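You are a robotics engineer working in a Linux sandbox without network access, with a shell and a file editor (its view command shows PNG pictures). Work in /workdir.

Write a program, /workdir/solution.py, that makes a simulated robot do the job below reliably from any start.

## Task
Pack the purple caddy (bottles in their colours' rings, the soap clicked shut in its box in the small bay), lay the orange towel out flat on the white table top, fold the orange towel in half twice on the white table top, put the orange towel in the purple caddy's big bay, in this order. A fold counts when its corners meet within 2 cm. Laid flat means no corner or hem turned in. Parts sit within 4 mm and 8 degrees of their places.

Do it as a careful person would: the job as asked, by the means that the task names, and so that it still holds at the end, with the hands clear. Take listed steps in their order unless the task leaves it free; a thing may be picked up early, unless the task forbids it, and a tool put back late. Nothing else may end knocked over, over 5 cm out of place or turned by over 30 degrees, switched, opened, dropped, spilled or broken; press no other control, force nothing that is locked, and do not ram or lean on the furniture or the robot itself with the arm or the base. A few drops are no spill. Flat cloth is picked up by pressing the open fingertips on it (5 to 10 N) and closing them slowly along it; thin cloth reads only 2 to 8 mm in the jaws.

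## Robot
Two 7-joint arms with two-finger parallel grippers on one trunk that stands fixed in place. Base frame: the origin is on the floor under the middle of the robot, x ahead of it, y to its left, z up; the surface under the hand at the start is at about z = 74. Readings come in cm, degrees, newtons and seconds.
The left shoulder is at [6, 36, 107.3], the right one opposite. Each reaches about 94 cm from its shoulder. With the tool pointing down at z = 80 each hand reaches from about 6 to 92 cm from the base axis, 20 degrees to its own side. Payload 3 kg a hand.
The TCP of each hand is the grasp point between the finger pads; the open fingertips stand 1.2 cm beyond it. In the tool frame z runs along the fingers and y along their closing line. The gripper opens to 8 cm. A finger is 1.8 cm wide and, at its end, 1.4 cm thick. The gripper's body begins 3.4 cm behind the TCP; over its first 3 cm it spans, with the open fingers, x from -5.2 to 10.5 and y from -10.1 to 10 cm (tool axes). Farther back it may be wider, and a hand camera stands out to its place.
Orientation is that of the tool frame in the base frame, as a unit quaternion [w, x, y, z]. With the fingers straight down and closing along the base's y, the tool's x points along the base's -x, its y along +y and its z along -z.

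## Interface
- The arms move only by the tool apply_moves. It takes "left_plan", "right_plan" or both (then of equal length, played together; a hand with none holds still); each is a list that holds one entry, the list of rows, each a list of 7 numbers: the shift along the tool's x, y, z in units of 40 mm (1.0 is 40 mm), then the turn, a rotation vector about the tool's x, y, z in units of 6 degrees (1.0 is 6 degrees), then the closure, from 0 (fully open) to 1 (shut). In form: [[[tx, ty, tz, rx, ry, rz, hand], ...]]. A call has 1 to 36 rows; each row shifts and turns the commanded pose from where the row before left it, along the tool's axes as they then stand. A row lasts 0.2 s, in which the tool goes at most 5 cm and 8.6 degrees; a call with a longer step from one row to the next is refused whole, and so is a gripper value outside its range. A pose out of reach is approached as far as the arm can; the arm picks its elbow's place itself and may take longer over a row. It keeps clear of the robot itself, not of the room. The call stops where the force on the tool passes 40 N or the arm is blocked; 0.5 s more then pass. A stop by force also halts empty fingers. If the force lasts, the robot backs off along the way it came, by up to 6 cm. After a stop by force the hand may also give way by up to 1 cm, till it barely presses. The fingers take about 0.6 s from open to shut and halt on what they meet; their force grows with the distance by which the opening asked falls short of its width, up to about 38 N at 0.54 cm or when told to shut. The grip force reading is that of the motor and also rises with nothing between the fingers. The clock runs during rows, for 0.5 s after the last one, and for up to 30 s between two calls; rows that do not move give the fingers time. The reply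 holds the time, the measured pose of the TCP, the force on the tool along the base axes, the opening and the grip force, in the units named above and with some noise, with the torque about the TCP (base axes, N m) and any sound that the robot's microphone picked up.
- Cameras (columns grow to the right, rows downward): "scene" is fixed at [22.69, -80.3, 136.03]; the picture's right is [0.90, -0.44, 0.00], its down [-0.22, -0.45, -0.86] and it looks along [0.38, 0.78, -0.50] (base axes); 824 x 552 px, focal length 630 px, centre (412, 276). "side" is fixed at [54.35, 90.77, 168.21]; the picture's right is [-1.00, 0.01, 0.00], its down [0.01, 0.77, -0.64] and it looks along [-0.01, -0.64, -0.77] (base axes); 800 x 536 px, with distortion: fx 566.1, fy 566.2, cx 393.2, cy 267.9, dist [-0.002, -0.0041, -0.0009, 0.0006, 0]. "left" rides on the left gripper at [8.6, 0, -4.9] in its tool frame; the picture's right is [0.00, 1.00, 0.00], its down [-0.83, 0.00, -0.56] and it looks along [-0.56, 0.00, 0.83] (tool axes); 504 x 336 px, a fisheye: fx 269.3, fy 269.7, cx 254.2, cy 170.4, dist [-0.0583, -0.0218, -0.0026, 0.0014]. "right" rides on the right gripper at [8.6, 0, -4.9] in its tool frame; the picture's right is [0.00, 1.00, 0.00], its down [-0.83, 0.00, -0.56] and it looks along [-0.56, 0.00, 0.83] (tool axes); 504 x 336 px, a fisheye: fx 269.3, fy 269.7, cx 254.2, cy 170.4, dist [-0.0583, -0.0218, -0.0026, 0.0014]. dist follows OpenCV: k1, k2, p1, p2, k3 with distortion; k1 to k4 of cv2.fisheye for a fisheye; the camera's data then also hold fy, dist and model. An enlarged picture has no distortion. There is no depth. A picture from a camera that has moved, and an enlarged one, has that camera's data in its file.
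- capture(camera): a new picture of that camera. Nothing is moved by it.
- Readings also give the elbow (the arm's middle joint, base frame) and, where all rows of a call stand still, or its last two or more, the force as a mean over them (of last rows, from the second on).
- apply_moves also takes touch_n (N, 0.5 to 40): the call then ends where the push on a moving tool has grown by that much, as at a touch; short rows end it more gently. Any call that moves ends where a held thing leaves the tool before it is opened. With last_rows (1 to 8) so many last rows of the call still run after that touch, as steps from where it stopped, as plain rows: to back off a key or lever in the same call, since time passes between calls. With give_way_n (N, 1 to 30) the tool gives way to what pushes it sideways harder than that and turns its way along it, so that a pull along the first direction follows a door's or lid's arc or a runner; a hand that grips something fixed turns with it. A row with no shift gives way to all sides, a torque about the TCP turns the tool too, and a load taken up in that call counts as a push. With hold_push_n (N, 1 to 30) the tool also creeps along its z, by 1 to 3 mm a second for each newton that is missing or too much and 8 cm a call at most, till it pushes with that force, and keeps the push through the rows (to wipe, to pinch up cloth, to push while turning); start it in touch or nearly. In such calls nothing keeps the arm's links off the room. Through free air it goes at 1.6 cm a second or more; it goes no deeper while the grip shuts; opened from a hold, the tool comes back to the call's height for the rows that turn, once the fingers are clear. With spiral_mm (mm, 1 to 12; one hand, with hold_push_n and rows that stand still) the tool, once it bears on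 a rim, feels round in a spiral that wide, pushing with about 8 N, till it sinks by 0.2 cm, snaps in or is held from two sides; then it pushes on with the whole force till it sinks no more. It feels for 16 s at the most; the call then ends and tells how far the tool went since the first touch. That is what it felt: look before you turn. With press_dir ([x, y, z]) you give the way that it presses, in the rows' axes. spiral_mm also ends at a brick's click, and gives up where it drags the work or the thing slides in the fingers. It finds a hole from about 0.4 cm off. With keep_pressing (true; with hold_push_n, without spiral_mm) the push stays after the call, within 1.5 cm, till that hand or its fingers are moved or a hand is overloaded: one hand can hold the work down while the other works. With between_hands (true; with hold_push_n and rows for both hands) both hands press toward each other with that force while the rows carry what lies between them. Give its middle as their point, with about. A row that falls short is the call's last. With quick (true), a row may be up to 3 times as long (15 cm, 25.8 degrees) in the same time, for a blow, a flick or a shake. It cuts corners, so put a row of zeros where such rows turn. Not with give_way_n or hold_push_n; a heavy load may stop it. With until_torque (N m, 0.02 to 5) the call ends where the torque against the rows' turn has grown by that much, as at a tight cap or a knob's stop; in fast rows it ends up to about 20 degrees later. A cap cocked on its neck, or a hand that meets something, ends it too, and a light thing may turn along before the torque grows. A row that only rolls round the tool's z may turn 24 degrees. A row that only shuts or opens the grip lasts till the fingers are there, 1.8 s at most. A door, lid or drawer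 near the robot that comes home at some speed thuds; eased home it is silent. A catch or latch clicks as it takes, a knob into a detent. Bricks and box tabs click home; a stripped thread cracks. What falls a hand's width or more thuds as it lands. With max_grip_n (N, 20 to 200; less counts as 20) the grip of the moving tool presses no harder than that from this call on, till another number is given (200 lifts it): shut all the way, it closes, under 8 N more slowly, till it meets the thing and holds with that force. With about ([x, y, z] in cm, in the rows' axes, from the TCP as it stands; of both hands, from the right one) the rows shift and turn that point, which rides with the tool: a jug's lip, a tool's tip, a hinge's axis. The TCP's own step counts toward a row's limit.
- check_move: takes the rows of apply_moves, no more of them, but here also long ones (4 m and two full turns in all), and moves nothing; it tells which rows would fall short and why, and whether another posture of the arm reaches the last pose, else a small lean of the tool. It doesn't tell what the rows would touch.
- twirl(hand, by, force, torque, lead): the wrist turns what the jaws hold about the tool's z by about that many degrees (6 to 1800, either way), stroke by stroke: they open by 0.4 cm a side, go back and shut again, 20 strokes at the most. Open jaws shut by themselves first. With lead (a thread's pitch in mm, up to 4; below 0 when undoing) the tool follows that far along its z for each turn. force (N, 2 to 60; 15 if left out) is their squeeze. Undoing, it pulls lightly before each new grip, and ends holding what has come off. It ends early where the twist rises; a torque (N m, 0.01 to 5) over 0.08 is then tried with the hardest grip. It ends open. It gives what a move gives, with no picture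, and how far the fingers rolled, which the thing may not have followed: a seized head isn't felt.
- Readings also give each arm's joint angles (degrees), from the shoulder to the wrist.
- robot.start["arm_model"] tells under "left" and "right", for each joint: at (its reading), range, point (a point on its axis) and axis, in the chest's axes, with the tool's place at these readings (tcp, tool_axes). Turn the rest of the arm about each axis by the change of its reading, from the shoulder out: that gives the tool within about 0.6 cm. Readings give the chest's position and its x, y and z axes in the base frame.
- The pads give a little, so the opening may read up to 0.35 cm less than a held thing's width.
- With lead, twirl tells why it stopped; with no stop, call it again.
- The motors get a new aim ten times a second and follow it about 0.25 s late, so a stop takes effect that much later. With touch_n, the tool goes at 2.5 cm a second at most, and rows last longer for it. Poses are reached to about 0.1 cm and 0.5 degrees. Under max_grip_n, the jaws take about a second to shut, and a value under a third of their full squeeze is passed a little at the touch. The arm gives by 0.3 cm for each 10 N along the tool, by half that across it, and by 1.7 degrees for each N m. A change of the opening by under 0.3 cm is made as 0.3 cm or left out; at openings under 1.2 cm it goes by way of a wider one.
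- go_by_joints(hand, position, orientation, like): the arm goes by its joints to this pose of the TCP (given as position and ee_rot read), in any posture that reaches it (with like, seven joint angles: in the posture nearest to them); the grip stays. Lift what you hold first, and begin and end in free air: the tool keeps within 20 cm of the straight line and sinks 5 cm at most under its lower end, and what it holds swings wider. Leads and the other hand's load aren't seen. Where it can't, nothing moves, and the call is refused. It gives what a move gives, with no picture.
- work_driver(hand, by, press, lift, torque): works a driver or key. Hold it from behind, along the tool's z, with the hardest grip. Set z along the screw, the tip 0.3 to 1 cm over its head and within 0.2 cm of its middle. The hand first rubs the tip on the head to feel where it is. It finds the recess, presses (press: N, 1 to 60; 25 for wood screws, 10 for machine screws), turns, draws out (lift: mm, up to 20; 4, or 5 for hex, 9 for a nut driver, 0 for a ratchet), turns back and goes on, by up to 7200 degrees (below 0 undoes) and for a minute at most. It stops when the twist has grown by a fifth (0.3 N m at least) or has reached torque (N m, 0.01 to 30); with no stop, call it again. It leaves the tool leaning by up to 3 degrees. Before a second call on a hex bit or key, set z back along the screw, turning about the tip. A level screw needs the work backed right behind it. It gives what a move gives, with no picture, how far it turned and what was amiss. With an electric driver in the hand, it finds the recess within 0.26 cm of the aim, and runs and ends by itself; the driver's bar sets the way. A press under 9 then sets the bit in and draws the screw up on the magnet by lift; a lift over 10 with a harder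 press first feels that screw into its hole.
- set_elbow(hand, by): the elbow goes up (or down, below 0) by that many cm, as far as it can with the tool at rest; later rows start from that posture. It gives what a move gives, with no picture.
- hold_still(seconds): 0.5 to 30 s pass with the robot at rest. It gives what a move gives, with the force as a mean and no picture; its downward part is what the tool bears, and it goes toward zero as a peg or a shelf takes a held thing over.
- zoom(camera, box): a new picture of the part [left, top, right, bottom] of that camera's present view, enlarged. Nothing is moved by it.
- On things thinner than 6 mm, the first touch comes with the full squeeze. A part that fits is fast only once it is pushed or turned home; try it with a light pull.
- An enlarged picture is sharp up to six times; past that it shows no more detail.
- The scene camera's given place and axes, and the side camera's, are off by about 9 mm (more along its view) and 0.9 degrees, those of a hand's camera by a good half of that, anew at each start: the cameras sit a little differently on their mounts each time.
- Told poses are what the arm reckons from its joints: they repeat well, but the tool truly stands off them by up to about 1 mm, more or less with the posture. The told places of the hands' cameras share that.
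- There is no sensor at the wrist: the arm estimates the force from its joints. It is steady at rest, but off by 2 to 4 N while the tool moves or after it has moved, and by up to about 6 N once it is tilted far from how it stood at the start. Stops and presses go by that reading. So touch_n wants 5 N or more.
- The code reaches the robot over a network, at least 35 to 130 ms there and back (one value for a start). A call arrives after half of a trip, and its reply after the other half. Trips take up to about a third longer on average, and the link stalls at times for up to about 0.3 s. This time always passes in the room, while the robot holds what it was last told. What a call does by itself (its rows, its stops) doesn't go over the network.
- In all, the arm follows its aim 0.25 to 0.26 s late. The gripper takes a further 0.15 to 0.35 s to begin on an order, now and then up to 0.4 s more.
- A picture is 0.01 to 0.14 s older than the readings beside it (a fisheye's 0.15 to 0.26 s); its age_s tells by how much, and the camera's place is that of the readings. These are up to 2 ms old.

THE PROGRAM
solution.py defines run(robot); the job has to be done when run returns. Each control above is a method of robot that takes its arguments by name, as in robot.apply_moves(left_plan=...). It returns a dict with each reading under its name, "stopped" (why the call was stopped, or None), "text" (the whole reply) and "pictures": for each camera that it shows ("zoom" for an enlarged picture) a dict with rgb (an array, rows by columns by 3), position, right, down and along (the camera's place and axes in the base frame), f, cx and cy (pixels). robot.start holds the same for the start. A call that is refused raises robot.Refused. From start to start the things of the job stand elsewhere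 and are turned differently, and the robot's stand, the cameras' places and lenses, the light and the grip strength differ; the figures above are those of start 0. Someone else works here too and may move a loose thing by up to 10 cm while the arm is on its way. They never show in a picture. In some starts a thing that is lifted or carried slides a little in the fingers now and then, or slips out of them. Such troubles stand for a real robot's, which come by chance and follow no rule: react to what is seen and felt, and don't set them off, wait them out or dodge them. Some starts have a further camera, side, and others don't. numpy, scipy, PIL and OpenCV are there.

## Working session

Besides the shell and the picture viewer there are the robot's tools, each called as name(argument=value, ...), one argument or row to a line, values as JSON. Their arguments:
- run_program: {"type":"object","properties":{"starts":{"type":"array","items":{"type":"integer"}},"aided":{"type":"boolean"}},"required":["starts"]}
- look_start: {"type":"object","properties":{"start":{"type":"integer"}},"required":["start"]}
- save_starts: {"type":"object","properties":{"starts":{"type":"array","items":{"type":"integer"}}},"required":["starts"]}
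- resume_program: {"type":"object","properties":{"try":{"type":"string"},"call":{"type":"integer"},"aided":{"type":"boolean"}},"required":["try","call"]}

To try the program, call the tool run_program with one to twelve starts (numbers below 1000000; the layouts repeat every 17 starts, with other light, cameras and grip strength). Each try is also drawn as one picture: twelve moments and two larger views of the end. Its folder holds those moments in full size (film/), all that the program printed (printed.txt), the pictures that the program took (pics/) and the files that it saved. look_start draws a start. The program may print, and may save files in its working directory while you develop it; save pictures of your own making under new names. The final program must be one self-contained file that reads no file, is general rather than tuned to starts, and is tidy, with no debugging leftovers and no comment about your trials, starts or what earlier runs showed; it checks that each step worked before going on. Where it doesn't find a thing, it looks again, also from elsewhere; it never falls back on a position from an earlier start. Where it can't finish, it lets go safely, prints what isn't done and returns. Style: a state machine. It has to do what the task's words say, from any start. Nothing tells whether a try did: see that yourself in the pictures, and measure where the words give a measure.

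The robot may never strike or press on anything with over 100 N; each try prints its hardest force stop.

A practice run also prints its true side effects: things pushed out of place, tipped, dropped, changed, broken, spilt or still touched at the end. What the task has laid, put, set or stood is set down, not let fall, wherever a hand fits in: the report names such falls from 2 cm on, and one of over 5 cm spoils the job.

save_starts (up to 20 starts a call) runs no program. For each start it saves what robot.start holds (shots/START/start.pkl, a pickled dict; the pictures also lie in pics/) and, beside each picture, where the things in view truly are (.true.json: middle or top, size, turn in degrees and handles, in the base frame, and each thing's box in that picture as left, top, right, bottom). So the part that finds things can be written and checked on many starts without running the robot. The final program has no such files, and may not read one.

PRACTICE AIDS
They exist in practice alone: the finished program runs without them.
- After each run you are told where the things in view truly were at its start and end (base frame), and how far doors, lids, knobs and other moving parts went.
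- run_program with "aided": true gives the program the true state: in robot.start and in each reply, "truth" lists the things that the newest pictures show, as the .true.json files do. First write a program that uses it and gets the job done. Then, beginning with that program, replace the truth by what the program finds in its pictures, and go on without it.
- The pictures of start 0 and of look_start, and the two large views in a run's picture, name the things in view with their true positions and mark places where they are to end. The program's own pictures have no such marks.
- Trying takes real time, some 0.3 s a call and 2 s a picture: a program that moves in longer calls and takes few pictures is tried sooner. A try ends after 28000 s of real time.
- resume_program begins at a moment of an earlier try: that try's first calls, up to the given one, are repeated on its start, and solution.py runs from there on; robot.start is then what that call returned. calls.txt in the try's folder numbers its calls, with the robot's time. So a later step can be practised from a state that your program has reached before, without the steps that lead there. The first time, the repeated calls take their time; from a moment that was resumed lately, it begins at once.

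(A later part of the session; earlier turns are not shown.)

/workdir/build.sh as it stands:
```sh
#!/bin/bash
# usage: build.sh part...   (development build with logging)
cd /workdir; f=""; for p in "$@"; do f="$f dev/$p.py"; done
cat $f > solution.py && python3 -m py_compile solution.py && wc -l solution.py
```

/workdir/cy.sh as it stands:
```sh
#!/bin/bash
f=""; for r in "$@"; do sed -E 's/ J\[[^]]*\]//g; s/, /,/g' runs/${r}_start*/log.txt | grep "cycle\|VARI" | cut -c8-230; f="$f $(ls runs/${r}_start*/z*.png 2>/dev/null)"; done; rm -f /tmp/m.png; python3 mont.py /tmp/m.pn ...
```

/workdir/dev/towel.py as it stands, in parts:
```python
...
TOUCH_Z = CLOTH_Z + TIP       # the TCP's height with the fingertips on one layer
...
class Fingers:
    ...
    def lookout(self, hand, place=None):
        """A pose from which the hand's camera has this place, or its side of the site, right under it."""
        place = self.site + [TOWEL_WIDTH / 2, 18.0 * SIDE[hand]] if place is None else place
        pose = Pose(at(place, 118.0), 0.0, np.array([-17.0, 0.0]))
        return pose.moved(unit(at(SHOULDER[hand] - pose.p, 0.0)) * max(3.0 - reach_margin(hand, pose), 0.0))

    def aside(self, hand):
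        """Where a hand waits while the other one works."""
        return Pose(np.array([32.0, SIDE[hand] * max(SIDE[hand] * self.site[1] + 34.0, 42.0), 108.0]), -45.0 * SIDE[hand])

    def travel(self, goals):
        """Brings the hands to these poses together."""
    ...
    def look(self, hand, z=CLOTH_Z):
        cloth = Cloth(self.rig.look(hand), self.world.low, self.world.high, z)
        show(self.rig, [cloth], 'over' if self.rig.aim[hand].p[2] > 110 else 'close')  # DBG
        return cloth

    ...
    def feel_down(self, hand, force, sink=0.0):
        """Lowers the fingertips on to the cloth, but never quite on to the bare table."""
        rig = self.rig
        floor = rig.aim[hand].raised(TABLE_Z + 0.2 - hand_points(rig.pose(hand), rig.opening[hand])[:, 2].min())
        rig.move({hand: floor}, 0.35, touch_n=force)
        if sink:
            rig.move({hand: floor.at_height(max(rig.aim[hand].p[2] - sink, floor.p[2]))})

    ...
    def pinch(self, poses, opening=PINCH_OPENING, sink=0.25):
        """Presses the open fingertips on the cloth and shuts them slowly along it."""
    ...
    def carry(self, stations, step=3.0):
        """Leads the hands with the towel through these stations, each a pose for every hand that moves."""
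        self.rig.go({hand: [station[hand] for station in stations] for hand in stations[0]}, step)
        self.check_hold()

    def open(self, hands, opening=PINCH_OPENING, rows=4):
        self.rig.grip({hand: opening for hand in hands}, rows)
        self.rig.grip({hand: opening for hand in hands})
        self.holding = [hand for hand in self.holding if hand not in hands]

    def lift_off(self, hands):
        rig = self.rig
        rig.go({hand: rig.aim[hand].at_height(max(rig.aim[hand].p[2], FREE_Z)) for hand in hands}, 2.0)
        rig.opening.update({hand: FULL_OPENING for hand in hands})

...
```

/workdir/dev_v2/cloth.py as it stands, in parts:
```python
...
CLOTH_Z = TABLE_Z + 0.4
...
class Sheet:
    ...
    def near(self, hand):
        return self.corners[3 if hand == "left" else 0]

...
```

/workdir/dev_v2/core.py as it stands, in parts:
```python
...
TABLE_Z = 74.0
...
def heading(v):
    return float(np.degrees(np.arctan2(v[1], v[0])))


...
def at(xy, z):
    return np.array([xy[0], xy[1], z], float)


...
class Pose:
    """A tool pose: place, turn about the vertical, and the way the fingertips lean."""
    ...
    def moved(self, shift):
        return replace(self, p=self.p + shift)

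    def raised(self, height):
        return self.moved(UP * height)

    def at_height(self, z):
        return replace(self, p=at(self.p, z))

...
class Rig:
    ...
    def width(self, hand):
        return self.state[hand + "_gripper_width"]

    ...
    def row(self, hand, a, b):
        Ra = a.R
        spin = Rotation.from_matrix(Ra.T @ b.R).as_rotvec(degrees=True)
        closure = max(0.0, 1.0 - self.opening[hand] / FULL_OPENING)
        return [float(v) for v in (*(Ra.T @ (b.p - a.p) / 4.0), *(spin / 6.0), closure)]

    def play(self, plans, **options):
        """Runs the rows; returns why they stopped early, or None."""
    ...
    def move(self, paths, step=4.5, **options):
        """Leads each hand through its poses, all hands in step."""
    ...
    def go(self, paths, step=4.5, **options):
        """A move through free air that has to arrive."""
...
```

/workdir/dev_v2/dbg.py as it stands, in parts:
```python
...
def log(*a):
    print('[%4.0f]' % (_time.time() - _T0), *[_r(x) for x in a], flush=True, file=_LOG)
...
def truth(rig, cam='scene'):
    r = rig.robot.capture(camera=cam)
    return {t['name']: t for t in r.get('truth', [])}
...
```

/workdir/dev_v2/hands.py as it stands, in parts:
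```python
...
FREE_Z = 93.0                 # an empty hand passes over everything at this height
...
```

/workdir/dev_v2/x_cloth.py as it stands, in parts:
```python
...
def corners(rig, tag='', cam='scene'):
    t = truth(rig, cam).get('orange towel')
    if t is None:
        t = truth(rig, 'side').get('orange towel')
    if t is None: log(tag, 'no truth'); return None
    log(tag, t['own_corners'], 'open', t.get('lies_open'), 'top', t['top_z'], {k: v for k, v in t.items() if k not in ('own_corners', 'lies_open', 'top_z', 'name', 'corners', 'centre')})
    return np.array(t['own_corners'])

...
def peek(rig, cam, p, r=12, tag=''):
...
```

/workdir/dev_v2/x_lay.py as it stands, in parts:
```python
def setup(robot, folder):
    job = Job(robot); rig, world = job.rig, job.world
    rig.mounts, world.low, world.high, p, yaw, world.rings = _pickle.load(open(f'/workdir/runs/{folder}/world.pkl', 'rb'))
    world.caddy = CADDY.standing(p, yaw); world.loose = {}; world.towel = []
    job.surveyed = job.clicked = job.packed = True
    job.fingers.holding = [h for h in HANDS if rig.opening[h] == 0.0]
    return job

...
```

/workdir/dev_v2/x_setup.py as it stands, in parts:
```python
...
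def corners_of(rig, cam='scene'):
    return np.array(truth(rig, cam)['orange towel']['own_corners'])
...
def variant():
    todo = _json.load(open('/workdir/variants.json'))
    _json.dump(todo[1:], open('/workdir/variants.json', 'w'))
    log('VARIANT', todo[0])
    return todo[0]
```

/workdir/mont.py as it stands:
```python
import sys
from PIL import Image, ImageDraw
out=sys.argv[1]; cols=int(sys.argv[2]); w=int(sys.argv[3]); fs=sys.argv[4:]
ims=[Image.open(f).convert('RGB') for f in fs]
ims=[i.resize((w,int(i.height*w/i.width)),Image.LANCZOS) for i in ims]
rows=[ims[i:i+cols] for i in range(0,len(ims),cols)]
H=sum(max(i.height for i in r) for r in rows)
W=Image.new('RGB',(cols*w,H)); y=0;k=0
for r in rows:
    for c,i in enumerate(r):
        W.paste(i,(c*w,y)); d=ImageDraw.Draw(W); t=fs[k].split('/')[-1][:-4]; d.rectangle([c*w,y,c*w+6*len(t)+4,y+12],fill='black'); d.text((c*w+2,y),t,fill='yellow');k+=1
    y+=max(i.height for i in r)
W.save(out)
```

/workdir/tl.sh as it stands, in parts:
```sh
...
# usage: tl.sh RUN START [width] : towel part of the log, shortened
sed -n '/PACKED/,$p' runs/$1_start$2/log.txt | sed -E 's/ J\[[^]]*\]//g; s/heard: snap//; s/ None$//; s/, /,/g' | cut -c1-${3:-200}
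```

View /tmp/m.png

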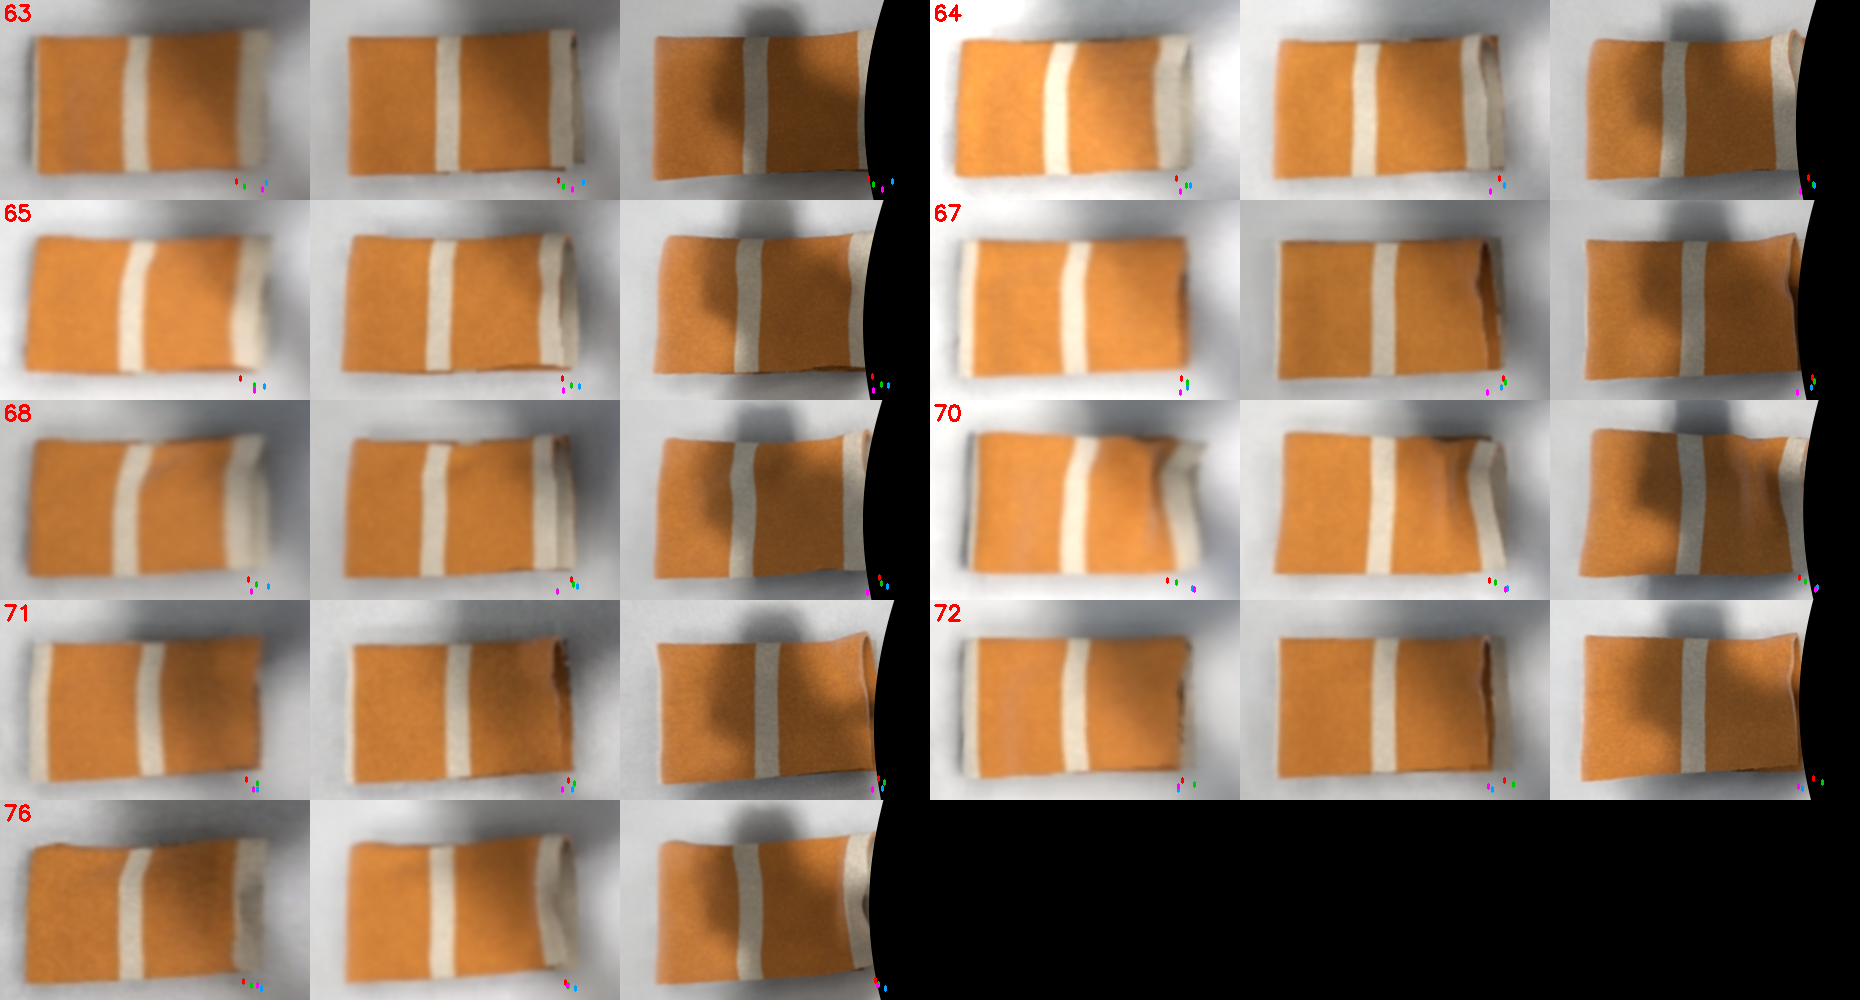

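```bash
cd /workdir; cat > dev/x_slide.py <<'E'

def run(robot):
    V = variant()
    job = setup(robot, V.get('world', '041_start10')); rig, sp, f, fo = job.rig, job.spreading, job.fingers, job.folding
    hand = 'left'; f.holding = []; rig.opening['left'] = 8.0
    f.travel({hand: f.lookout(hand)})
    sheet = f.look(hand, CLOTH_Z + 1.0).sheet()
    u, v = sheet.left, sheet.ahead
    t0 = corners_of(rig); order = np.argsort(t0[:, 2]); log('cycle start', t0[order])
    for a, b, du, force, W in V['slides']:
        pose = Pose(at(sheet.near('right') + a * u + b * v, TOUCH_Z), heading(-u))
        f.travel({hand: pose.at_height(FREE_Z)})
        rig.opening[hand] = W
        rig.go({hand: pose.raised(4.0)})
        if force < 20: f.feel_down(hand, force)
        else: rig.move({hand: pose.at_height(force)}, 0.5)
        z = rig.pose(hand).p[2]
        rig.move({hand: rig.aim[hand].moved(at(du * u, 0.0))}, 0.4)
        f.lift_off([hand])
        t = corners_of(rig); log('cycle', [a, b, du, force, W], z, (t - t0)[order], t[order, 1] - t[order[0], 1]); t0 = t
    peek(rig, at(sheet.centre, 75), 'end', 20.)
E
cat > variants.json <<'E'
[{"slides":[[7,6.8,2.0,6,0],[7,6.8,-2.0,6,0],[7,6.8,2.0,77.2,6],[7,6.8,-2.0,77.2,6],[14,6.8,2.0,76.9,6],[14,6.8,-2.0,76.9,6],[7,6.8,2.0,6,6],[7,6.8,-2.0,6,6]]}]
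E
./build.sh core view things plan world hands survey packing cloth towel dbg job x_setup x_slide
for s in 63 64 65 67 68 69 70 71 72 76; do echo $s; grep -A14 "STATE FOLD" runs/071_start$s/log.txt | sed -E 's/ J\[[^]]*\]//g; s/, /,/g' | awk '/STATE FOLD/{n++} n==2' | grep "TRUE\|turned\|pinched\|corner " | sed -E 's/share.*TRUE//' | cut -c8-170; done | head -70
```

```text
2426 solution.py
63
   corner left [45.51,33.93] [45.05,33.83]
   TRUE  [[45.3,34.6,74.4],[45.3,33.5,75.2],[44.6,-11.6,75.4],[44.8,-11.0,74.3]] 0.52 75.7
pinched 905.5 l [52.02,31.35,75.85] F[-1.4,0.8,2.0] w1.35 heard: snap None
   corner left [44.96,-8.97] [44.87,-9.57]
   TRUE  [[46.4,18.6,86.1],[46.2,17.9,88.0],[44.6,-9.2,75.3],[44.7,-8.6,74.3]] 0.31 90.3
turned over 914.9 l [51.75,-2.36,77.85] F[-0.1,-0.5,6.2] w1.35 heard: snap None
  cloth 38  [0.27,77.5,[[45.2,-10.0,76.0],[45.4,-11.2,75.0],[44.6,-9.2,74.8],[44.7,-8.7,74.3]]]
  cloth 39  [0.27,77.5,[[45.2,-10.0,76.0],[45.4,-11.2,75.0],[44.6,-9.2,74.8],[44.7,-8.7,74.3]]]
   corner right [44.26,12.3] [44.12,12.97]
   TRUE  [[45.2,-10.0,76.0],[45.4,-11.2,75.0],[44.6,-9.2,74.8],[44.7,-8.7,74.3]] 0.27 77.5
64
   corner left [43.12,28.21] [43.11,27.71]
   TRUE  [[43.0,27.4,75.3],[43.7,28.9,74.3],[43.5,-16.9,74.3],[43.5,-17.6,75.8]] 0.52 76.2
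pinched 839.7 l [50.43,25.42,76.27] F[0.3,2.0,4.8] w0.78 heard: snap None
   corner left [43.44,-14.9] [43.75,-15.74]
   TRUE  [[43.2,10.3,89.5],[44.7,11.8,88.3],[43.6,-14.8,74.3],[43.6,-15.2,75.7]] 0.32 90.2
turned over 849.2 l [50.35,-8.17,77.83] F[-0.3,-0.6,5.4] w0.78 heard: snap None
  cloth 35  [0.27,78.1,[[43.8,-15.3,75.5],[43.7,-13.8,76.1],[43.6,-14.8,74.3],[43.4,-15.3,74.9]]]
  cloth 36  [0.27,78.1,[[43.8,-15.3,75.5],[43.7,-13.8,76.1],[43.6,-14.8,74.3],[43.4,-15.3,74.9]]]
   corner right [42.59,7.67] [42.69,7.76]
   TRUE  [[43.8,-15.3,75.5],[43.7,-13.8,76.1],[43.6,-14.8,74.3],[43.4,-15.3,74.9]] 0.27 78.1
65
   corner left [43.49,38.53] [43.08,37.95]
   TRUE  [[43.2,37.6,75.7],[43.5,39.1,74.3],[43.1,-6.5,74.3],[43.0,-7.5,76.0]] 0.51 76.2
pinched 824.6 l [50.22,35.62,75.93] F[-0.1,-0.4,1.0] w0.96 heard: snap None
   corner left [42.9,-4.77] [43.2,-5.43]
   TRUE  [[44.1,22.3,88.6],[45.0,22.2,88.2],[43.2,-4.1,74.3],[43.1,-5.0,76.0]] 0.31 90.6
turned over 834.5 l [49.96,1.99,77.87] F[0.7,-0.5,0.2] w0.89 heard: snap None
  cloth 32  [0.28,78.2,[[43.3,-5.8,75.4],[43.4,-4.2,76.1],[43.2,-4.2,74.3],[42.9,-5.1,74.9]]]
  cloth 33  [0.28,78.2,[[43.3,-5.8,75.4],[43.4,-4.2,76.1],[43.2,-4.2,74.3],[42.9,-5.1,74.9]]]
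   corner right [42.7,17.74] [42.61,17.44]
   TRUE  [[43.3,-5.8,75.4],[43.4,-4.2,76.1],[43.2,-4.2,74.3],[42.9,-5.1,74.9]] 0.28 78.2
67
   corner left [43.16,33.92] [43.45,33.85]
   TRUE  [[43.8,-11.8,75.3],[43.8,-11.7,74.4],[43.5,34.2,74.3],[43.5,32.9,76.0]] 0.51 76.1
pinched 1118.3 l [50.66,31.59,76.24] F[0.9,1.3,2.1] w1.16 heard: snap None
   corner left [43.52,-9.55] [43.86,-10.37]
   TRUE  [[43.8,-9.5,75.3],[43.7,-9.4,74.4],[44.3,17.3,87.5],[43.9,16.8,89.7]] 0.32 90.4
turned over 1127.9 l [50.53,-2.94,77.82] F[1.4,1.6,0.7] w1.07 heard: snap None
  cloth 55  [0.26,78.2,[[43.8,-9.5,74.9],[43.7,-9.4,74.3],[43.7,-7.7,76.3],[43.7,-9.1,75.5]]]
  cloth 56  [0.26,78.2,[[43.8,-9.5,74.9],[43.7,-9.4,74.3],[43.7,-7.7,76.3],[43.7,-9.1,75.5]]]
   corner right [42.71,13.09] [42.65,13.46]
   TRUE  [[43.8,-9.5,74.9],[43.7,-9.4,74.3],[43.7,-7.7,76.3],[43.7,-9.1,75.5]] 0.26 78.2
68
   corner left [43.56,48.15] [43.23,48.06]
   TRUE  [[43.1,47.7,75.4],[43.5,48.8,74.3],[43.6,3.2,74.3],[43.5,2.9,75.7]] 0.52 76.0
pinched 698.1 l [50.46,45.77,76.07] F[1.3,-0.6,1.6] w0.81 heard: snap None
   corner left [43.52,4.44] [43.74,4.62]
   TRUE  [[43.9,31.1,88.1],[44.7,31.3,87.2],[43.6,5.3,74.3],[43.6,5.3,75.7]] 0.32 90.1
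turned over 707.5 l [50.45,12.1,77.81] F[1.6,0.2,3.0] w0.81 heard: snap None
  cloth 30  [0.27,78.2,[[43.8,4.8,76.1],[43.7,6.8,76.5],[43.6,5.3,74.3],[43.5,5.2,75.1]]]
  cloth 31  [0.27,78.2,[[43.8,4.8,76.1],[43.7,6.8,76.5],[43.6,5.3,74.3],[43.5,5.2,75.1]]]
   corner right [42.6,27.98] [42.73,28.11]
   TRUE  [[43.8,4.8,76.1],[43.7,6.8,76.5],[43.6,5.3,74.3],[43.5,5.2,75.1]] 0.27 78.2
69
   corner left [44.35,28.39] [44.39,28.06]
   TRUE  [[44.5,28.0,75.8],[44.9,29.2,74.3],[43.8,-16.4,74.5],[44.0,-17.3,75.9]] 0.51 76.2
pinched 768.3 l [51.5,25.63,75.94] F[0.4,-1.3,3.6] w0.8 heard: snap None
   corner left [43.55,-14.72] [43.77,-15.54]
   TRUE  [[44.6,12.2,88.2],[45.0,11.6,85.0],[43.6,-13.9,74.5],[43.9,-14.7,75.9]] 0.31 90.4
turned over 776.5 l [50.54,-8.12,77.84] F[0.3,-2.8,3.8] w0.8 heard: snap None
  cloth 31  [0.26,78.3,[[43.3,-15.0,75.4],[43.7,-14.0,76.6],[43.7,-13.9,74.3],[43.8,-14.8,74.9]]]
  cloth 32  [0.26,78.3,[[43.3,-15.0,75.4],[43.7,-14.0,76.6],[43.7,-13.9,74.3],[43.8,-14.8,74.9]]]
pinched 829.8 l [45.65,-9.76,76.85] F[1.0,-2.2,4.2] w0.84 heard: snap None
70
   corner left [43.91,33.21] [43.98,33.11]
   TRUE  [[43.8,33.0,75.4],[44.4,33.9,74.9],[43.7,-11.7,74.5],[44.0,-12.3,75.4]] 0.51 76.0
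pinched 784.1 l [50.92,30.58,75.93] F[-1.0,0.4,-0.2] w0.83 heard: snap None
   corner left [43.81,-10.49] [43.63,-10.48]
```

resume_program(
  try="059_start10",
  call=352,
  aided=true,
)

```text
start 10: the program ran to its end; ended at 772 s after 54 calls; force stops 0; side effects: none; picture: runs/075_start10/film.png
truly, at the start (base frame, cm): soap box middle [36.3, 16.4, 75.8], turned 89.0 degrees; soap bar middle [48.9, 10.4, 75.7], turned -120.0 degrees; shampoo bottle middle [27.6, 19.6, 79.5], turned 165.0 degrees; rinse bottle middle [61.0, 9.2, 79.5], turned -73.0 degrees; soap box lid middle [33.1, 4.7, 75.3], turned -167.0 degrees; orange towel middle [50.8, -20.5, 76.6], its own corners [[43.9, -11.3, 74.8], [51.8, -19.5, 74.3], [60.9, -31.7, 74.3], [45.8, -13.0, 78.8]], 22% lying open; white table top top [58.5, -17.5, 74.0], turned -90.0 degrees; purple caddy's big bay top [51.4, -50.0, 74.5], turned -90.0 degrees; bath caddy middle [48.0, -50.0, 76.9], turned -90.0 degrees; floor fan vanes middle [58.8, 51.9, 99.0], turned to 0.0 degrees (shut 0.0, open 180.0)
truly, at the end (base frame, cm): soap box middle [31.6, -43.8, 76.3], turned -90.0 degrees; shampoo bottle middle [31.7, -51.7, 80.0], turned 156.0 degrees; rinse bottle middle [31.5, -58.2, 80.0], turned -152.0 degrees; soap box lid middle [31.6, -43.8, 78.9], turned 90.0 degrees; orange towel middle [54.1, -14.6, 75.1], its own corners [[48.4, -26.5, 75.4], [48.6, -25.3, 76.0], [48.3, -25.4, 74.3], [48.0, -25.8, 75.0]], 28% lying open; white table top top [58.5, -17.5, 74.0], turned -90.0 degrees; purple caddy's big bay top [51.4, -50.0, 74.5], turned -90.0 degrees; bath caddy middle [48.0, -50.0, 76.9], turned -90.0 degrees
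truly, parts that move: floor fan vanes turns from 0 (shut) to 180 (open) degrees: 0 at the start, 0 to 0 on the way, 0 at the end
```

```bash
cd /workdir; ./cy.sh 075 | cut -c1-230
```

```text
VARIANT {'slides': [[7,6.8,2.0,6,0],[7,6.8,-2.0,6,0],[7,6.8,2.0,77.2,6],[7,6.8,-2.0,77.2,6],[14,6.8,2.0,76.9,6],[14,6.8,-2.0,76.9,6],[7,6.8,2.0,6,6],[7,6.8,-2.0,6,6]]}
cycle start [[48.1,-25.2,74.3],[47.8,-25.6,74.9],[48.2,-26.4,75.4],[48.7,-25.2,76.0]]
cycle [7,6.8,2.0,6,0] 76.77 [[0.1,1.7,0.0],[0.1,1.7,0.0],[0.0,1.7,0.0],[0.0,1.7,0.0]] [0.0,-0.4,-1.2,0.0]
cycle [7,6.8,-2.0,6,0] 76.76 [[0.0,-1.9,0.0],[0.0,-1.9,0.1],[0.1,-1.9,0.0],[-0.1,-1.8,0.0]] [0.0,-0.4,-1.2,0.1]
cycle [7,6.8,2.0,77.2,6] 77.09 [[-0.1,2.0,0.0],[-0.1,2.0,0.0],[-0.1,2.0,0.0],[-0.1,1.9,0.0]] [0.0,-0.4,-1.2,0.0]
cycle [7,6.8,-2.0,77.2,6] 77.0 [[0.0,-2.0,0.0],[0.0,-2.0,0.0],[0.0,-1.9,0.0],[-0.1,-1.9,0.0]] [0.0,-0.4,-1.1,0.1]
cycle [14,6.8,2.0,76.9,6] 76.87 [[-0.1,1.9,0.0],[-0.1,1.9,0.0],[-0.1,1.8,0.0],[0.0,1.8,0.0]] [0.0,-0.4,-1.2,0.0]
cycle [14,6.8,-2.0,76.9,6] 76.86 [[0.3,-1.8,0.0],[0.3,-1.8,0.0],[0.3,-1.8,0.0],[0.2,-1.8,0.0]] [0.0,-0.4,-1.2,0.0]
cycle [7,6.8,2.0,6,6] 76.89 [[-0.1,1.9,0.0],[-0.1,1.9,0.0],[-0.1,1.9,0.0],[-0.1,1.9,0.0]] [0.0,-0.4,-1.2,0.0]
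cycle [7,6.8,-2.0,6,6] 76.89 [[0.1,-2.0,0.0],[0.1,-2.0,0.0],[0.1,-1.9,0.0],[0.1,-1.9,0.0]] [0.0,-0.4,-1.1,0.1]
```

```bash
cd /workdir; cat > dev/x_iron.py <<'E'

def open_along(rig, hand, opening, shift, rows):
    a, w0 = rig.aim[hand], max(rig.width(hand), 0.0); plan = []
    for k in range(rows):
        rig.opening[hand] = w0 + (opening - w0) * (k + 1) / rows
        plan.append(rig.row(hand, a.moved(shift * k / rows), a.moved(shift * (k + 1) / rows)))
    rig.play({hand: plan}); rig.aim[hand] = a.moved(shift)

def run(robot):
    V = variant()
    job = setup(robot, V.get('world', '041_start10')); rig, sp, f, fo = job.rig, job.spreading, job.fingers, job.folding
    hand = 'right'; f.holding = []; rig.opening['left'] = 8.0
    f.travel({"left": f.aside("left")})
    f.travel({hand: f.lookout(hand)})
    sheet = f.look(hand, CLOTH_Z + 1.0).sheet()
    u, v = sheet.left, sheet.ahead
    t = corners_of(rig); order = np.argsort(t[:, 2])
    for op in V['ops']:
        c = t[order[0], :2] - 0.8 * u
        pose = Pose(at(c + op['a'] * u + op['b'] * v, TOUCH_Z), heading(u) + 90.0)
        f.travel({hand: pose.at_height(FREE_Z)})
        jaws = 0
        if op['op'] == 'iron':
            rig.opening[hand] = 0.0
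            rig.go({hand: pose.raised(5.0)})
            if 'z' in op: rig.move({hand: pose.at_height(op['z'])}, 0.5)
            else: f.feel_down(hand, 6.0)
            jaws = rig.pose(hand).p[2]
            open_along(rig, hand, 8.0, at(-4.0 * u, 0.0), 10)
        else:
            f.pinch({hand: replace(pose, lean=op.get('lean', 8.0) * u)}, op.get('W', 6.5), op.get('sink', 0.6))
            jaws = rig.width(hand)
            path = [Pose(at(pose.p[:2] + du * u, TABLE_Z + z), pose.yaw, op.get('lean2', 0.0) * u) for du, z in [[21,27],[21,23],[18,21.5],[1.5,6.0],[0,3]]]
            f.carry([{hand: path[0]}], 2.0)
            f.carry([{hand: q} for q in path[1:-1]], 1.5)
            rig.move({hand: path[-1]}, 0.4, touch_n=6.0)
            if op.get('up'): rig.go({hand: rig.aim[hand].raised(op['up'])})
            if op.get('along'): open_along(rig, hand, 8.0, at(-op['along'] * u, 0.0), 10); f.holding = []
            else: f.open([hand], op.get('open', 6.5), op.get('rows', 4))
            if op.get('sweep'):
                q = rig.aim[hand]; rig.go({hand: [q.moved(at(du * u, z)) for du, z in op['sweep']]}, 0.4)
        f.lift_off([hand])
        r = truth(rig)['orange towel']; t = np.array(r['own_corners'])
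        log('cycle', str(op).replace("'", '').replace(' ', ''), jaws, (t[order] - t[order[0]])[1:], r['top_z'])
        if op.get('see'): peek(rig, at(c + 8 * u + 6 * v, 75), 'end', 14.)
E
cat > variants.json <<'E'
[{"ops":[{"op":"iron","a":9,"b":3.5},{"op":"carry","a":2.5,"b":6.0,"see":1},{"op":"iron","a":9,"b":3.5,"see":1},{"op":"carry","a":2.5,"b":6.0,"open":4,"rows":1,"sweep":[[-3.5,0.3],[-7,1.0]],"see":1},{"op":"iron","a":9,"b":5},{"op":"carry","a":2.5,"b":6.0,"along":3.3,"see":1},{"op":"iron","a":9,"b":3.5}]}]
E
./build.sh core view things plan world hands survey packing cloth towel dbg job x_setup x_iron
```

```text
2450 solution.py
```

resume_program(
  try="059_start10",
  call=352,
  aided=true,
)

```text
start 10: the program crashed; ended at 806 s after 59 calls; force stops 1, the hardest at 42 N; side effects: bc caddy is still touched; bc towel is still touched; picture: runs/076_start10/film.png
truly, at the start (base frame, cm): soap box middle [36.3, 16.4, 75.8], turned 89.0 degrees; soap bar middle [48.9, 10.4, 75.7], turned -120.0 degrees; shampoo bottle middle [27.6, 19.6, 79.5], turned 165.0 degrees; rinse bottle middle [61.0, 9.2, 79.5], turned -73.0 degrees; soap box lid middle [33.1, 4.7, 75.3], turned -167.0 degrees; orange towel middle [50.8, -20.5, 76.6], its own corners [[43.9, -11.3, 74.8], [51.8, -19.5, 74.3], [60.9, -31.7, 74.3], [45.8, -13.0, 78.8]], 22% lying open; white table top top [58.5, -17.5, 74.0], turned -90.0 degrees; purple caddy's big bay top [51.4, -50.0, 74.5], turned -90.0 degrees; bath caddy middle [48.0, -50.0, 76.9], turned -90.0 degrees; floor fan vanes middle [58.8, 51.9, 99.0], turned to 0.0 degrees (shut 0.0, open 180.0)
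truly, at the end (base frame, cm): soap box middle [32.3, -43.6, 76.3], turned -87.0 degrees; shampoo bottle middle [32.2, -52.0, 80.0], turned 157.0 degrees; rinse bottle middle [32.1, -58.1, 80.0], turned -146.0 degrees; soap box lid middle [32.3, -43.6, 78.9], turned 93.0 degrees; orange towel middle [56.2, -33.4, 76.9], its own corners [[51.6, -33.8, 74.3], [50.9, -36.5, 74.3], [49.9, -37.3, 79.1], [53.7, -32.0, 74.3]], 15% lying open; white table top top [58.5, -17.5, 74.0], turned -90.0 degrees; purple caddy's big bay top [51.9, -50.2, 74.5], turned -90.0 degrees; bath caddy middle [48.5, -50.2, 76.9], turned -90.0 degrees; floor fan vanes middle [58.8, 51.9, 99.0], turned to 0.0 degrees (shut 0.0, open 180.0)
truly, parts that move: floor fan vanes turns from 0 (shut) to 180 (open) degrees: 0 at the start, 0 to 0 on the way, 0 at the end
Traceback (most recent call last):
  File "solution.py", line 2436, in run
    f.pinch({hand: replace(pose, lean=op.get('lean', 8.0) * u)}, op.get('W', 6.5), op.get('sink', 0.6))
    ~~~~~~~^^^^^^^^^^^^^^^^^^^^^^^^^^^^^^^^^^^^^^^^^^^^^^^^^^^^^^^^^^^^^^^^^^^^^^^^^^^^^^^^^^^^^^^^^^^^
  File "solution.py", line 1726, in pinch
    self.press(poses, opening, sink)
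    ~~~~~~~~~~^^^^^^^^^^^^^^^^^^^^^^
  File "solution.py", line 1719, in press
    rig.go({hand: pose.raised(4.0) for hand, pose in poses.items()})
    ~~~~~~^^^^^^^^^^^^^^^^^^^^^^^^^^^^^^^^^^^^^^^^^^^^^^^^^^^^^^^^^^
  File "solution.py", line 241, in go
    raise Setback(f"the {h} hand did not get to {np.round(goal.p, 1)}: {stopped}")
<run_path>.Setback: the right hand did not get to [ 55.5 -35.   79.6]: stopped in row 1 (right hand): the force on the tool passed its limit at 42 N (the readings are from after the stop); the commanded pose is now the measured one
```

```bash
cd /workdir; ./cy.sh 076 | grep cycle | cut -c1-230
```

```text
cycle {op:iron,a:9,b:3.5} 76.75 [[-0.2,-0.5,0.7],[0.2,-1.3,1.1],[0.5,-0.1,1.7]] 77.9
cycle {op:carry,a:2.5,b:6.0,see:1} 1.36 [[7.3,-9.2,-1.6],[1.3,-11.3,-1.6],[1.5,-11.2,-1.0]] 78.7
cycle {op:iron,a:9,b:3.5,see:1} 76.55 [[8.6,-7.4,-1.8],[2.9,-10.3,-1.8],[3.1,-10.2,-1.2]] 78.9
cycle {op:carry,a:2.5,b:6.0,open:4,rows:1,sweep:[[-3.5,0.3],[-7,1.0]],see:1} 1.99 [[3.9,5.7,-3.9],[1.5,2.8,-3.8],[1.0,-2.0,-3.9]] 81.1
cycle {op:iron,a:9,b:5} 76.96 [[4.0,4.9,-4.8],[2.0,3.2,-4.8],[1.4,0.6,-4.8]] 82.4
```

View /tmp/m.png

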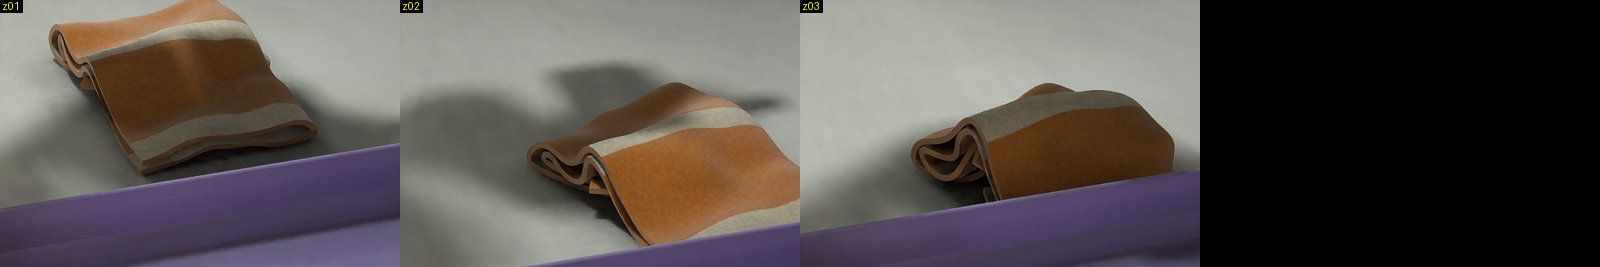

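```bash
cd /workdir; ls; wc -l dev/*.py
```

```text
__pycache__
build.sh
cy.sh
dev
dev_v1
dev_v2
fails.sh
fq.py
lib.py
mont.py
pics
runs
shots
solution.py
sp.sh
start0
summ.py
tl.sh
tm.py
tz.py
variants.json
    53 dev/base0.py
   128 dev/cloth.py
   280 dev/core.py
    47 dev/dbg.py
   173 dev/hands.py
   203 dev/job.py
   180 dev/packing.py
   146 dev/plan.py
   175 dev/survey.py
   275 dev/things.py
   491 dev/towel.py
   148 dev/view.py
   111 dev/view_old.py
   131 dev/world.py
    21 dev/x_brush.py
   100 dev/x_cloth.py
    37 dev/x_cycle.py
    25 dev/x_fold.py
    31 dev/x_fold_hem.py
    25 dev/x_fold_mid.py
    45 dev/x_iron.py
    30 dev/x_lay.py
    60 dev/x_pack.py
    46 dev/x_run.py
    29 dev/x_run2.py
    28 dev/x_setup.py
    21 dev/x_slide.py
    41 dev/x_stow.py
    24 dev/x_stow2.py
  3104 total
```

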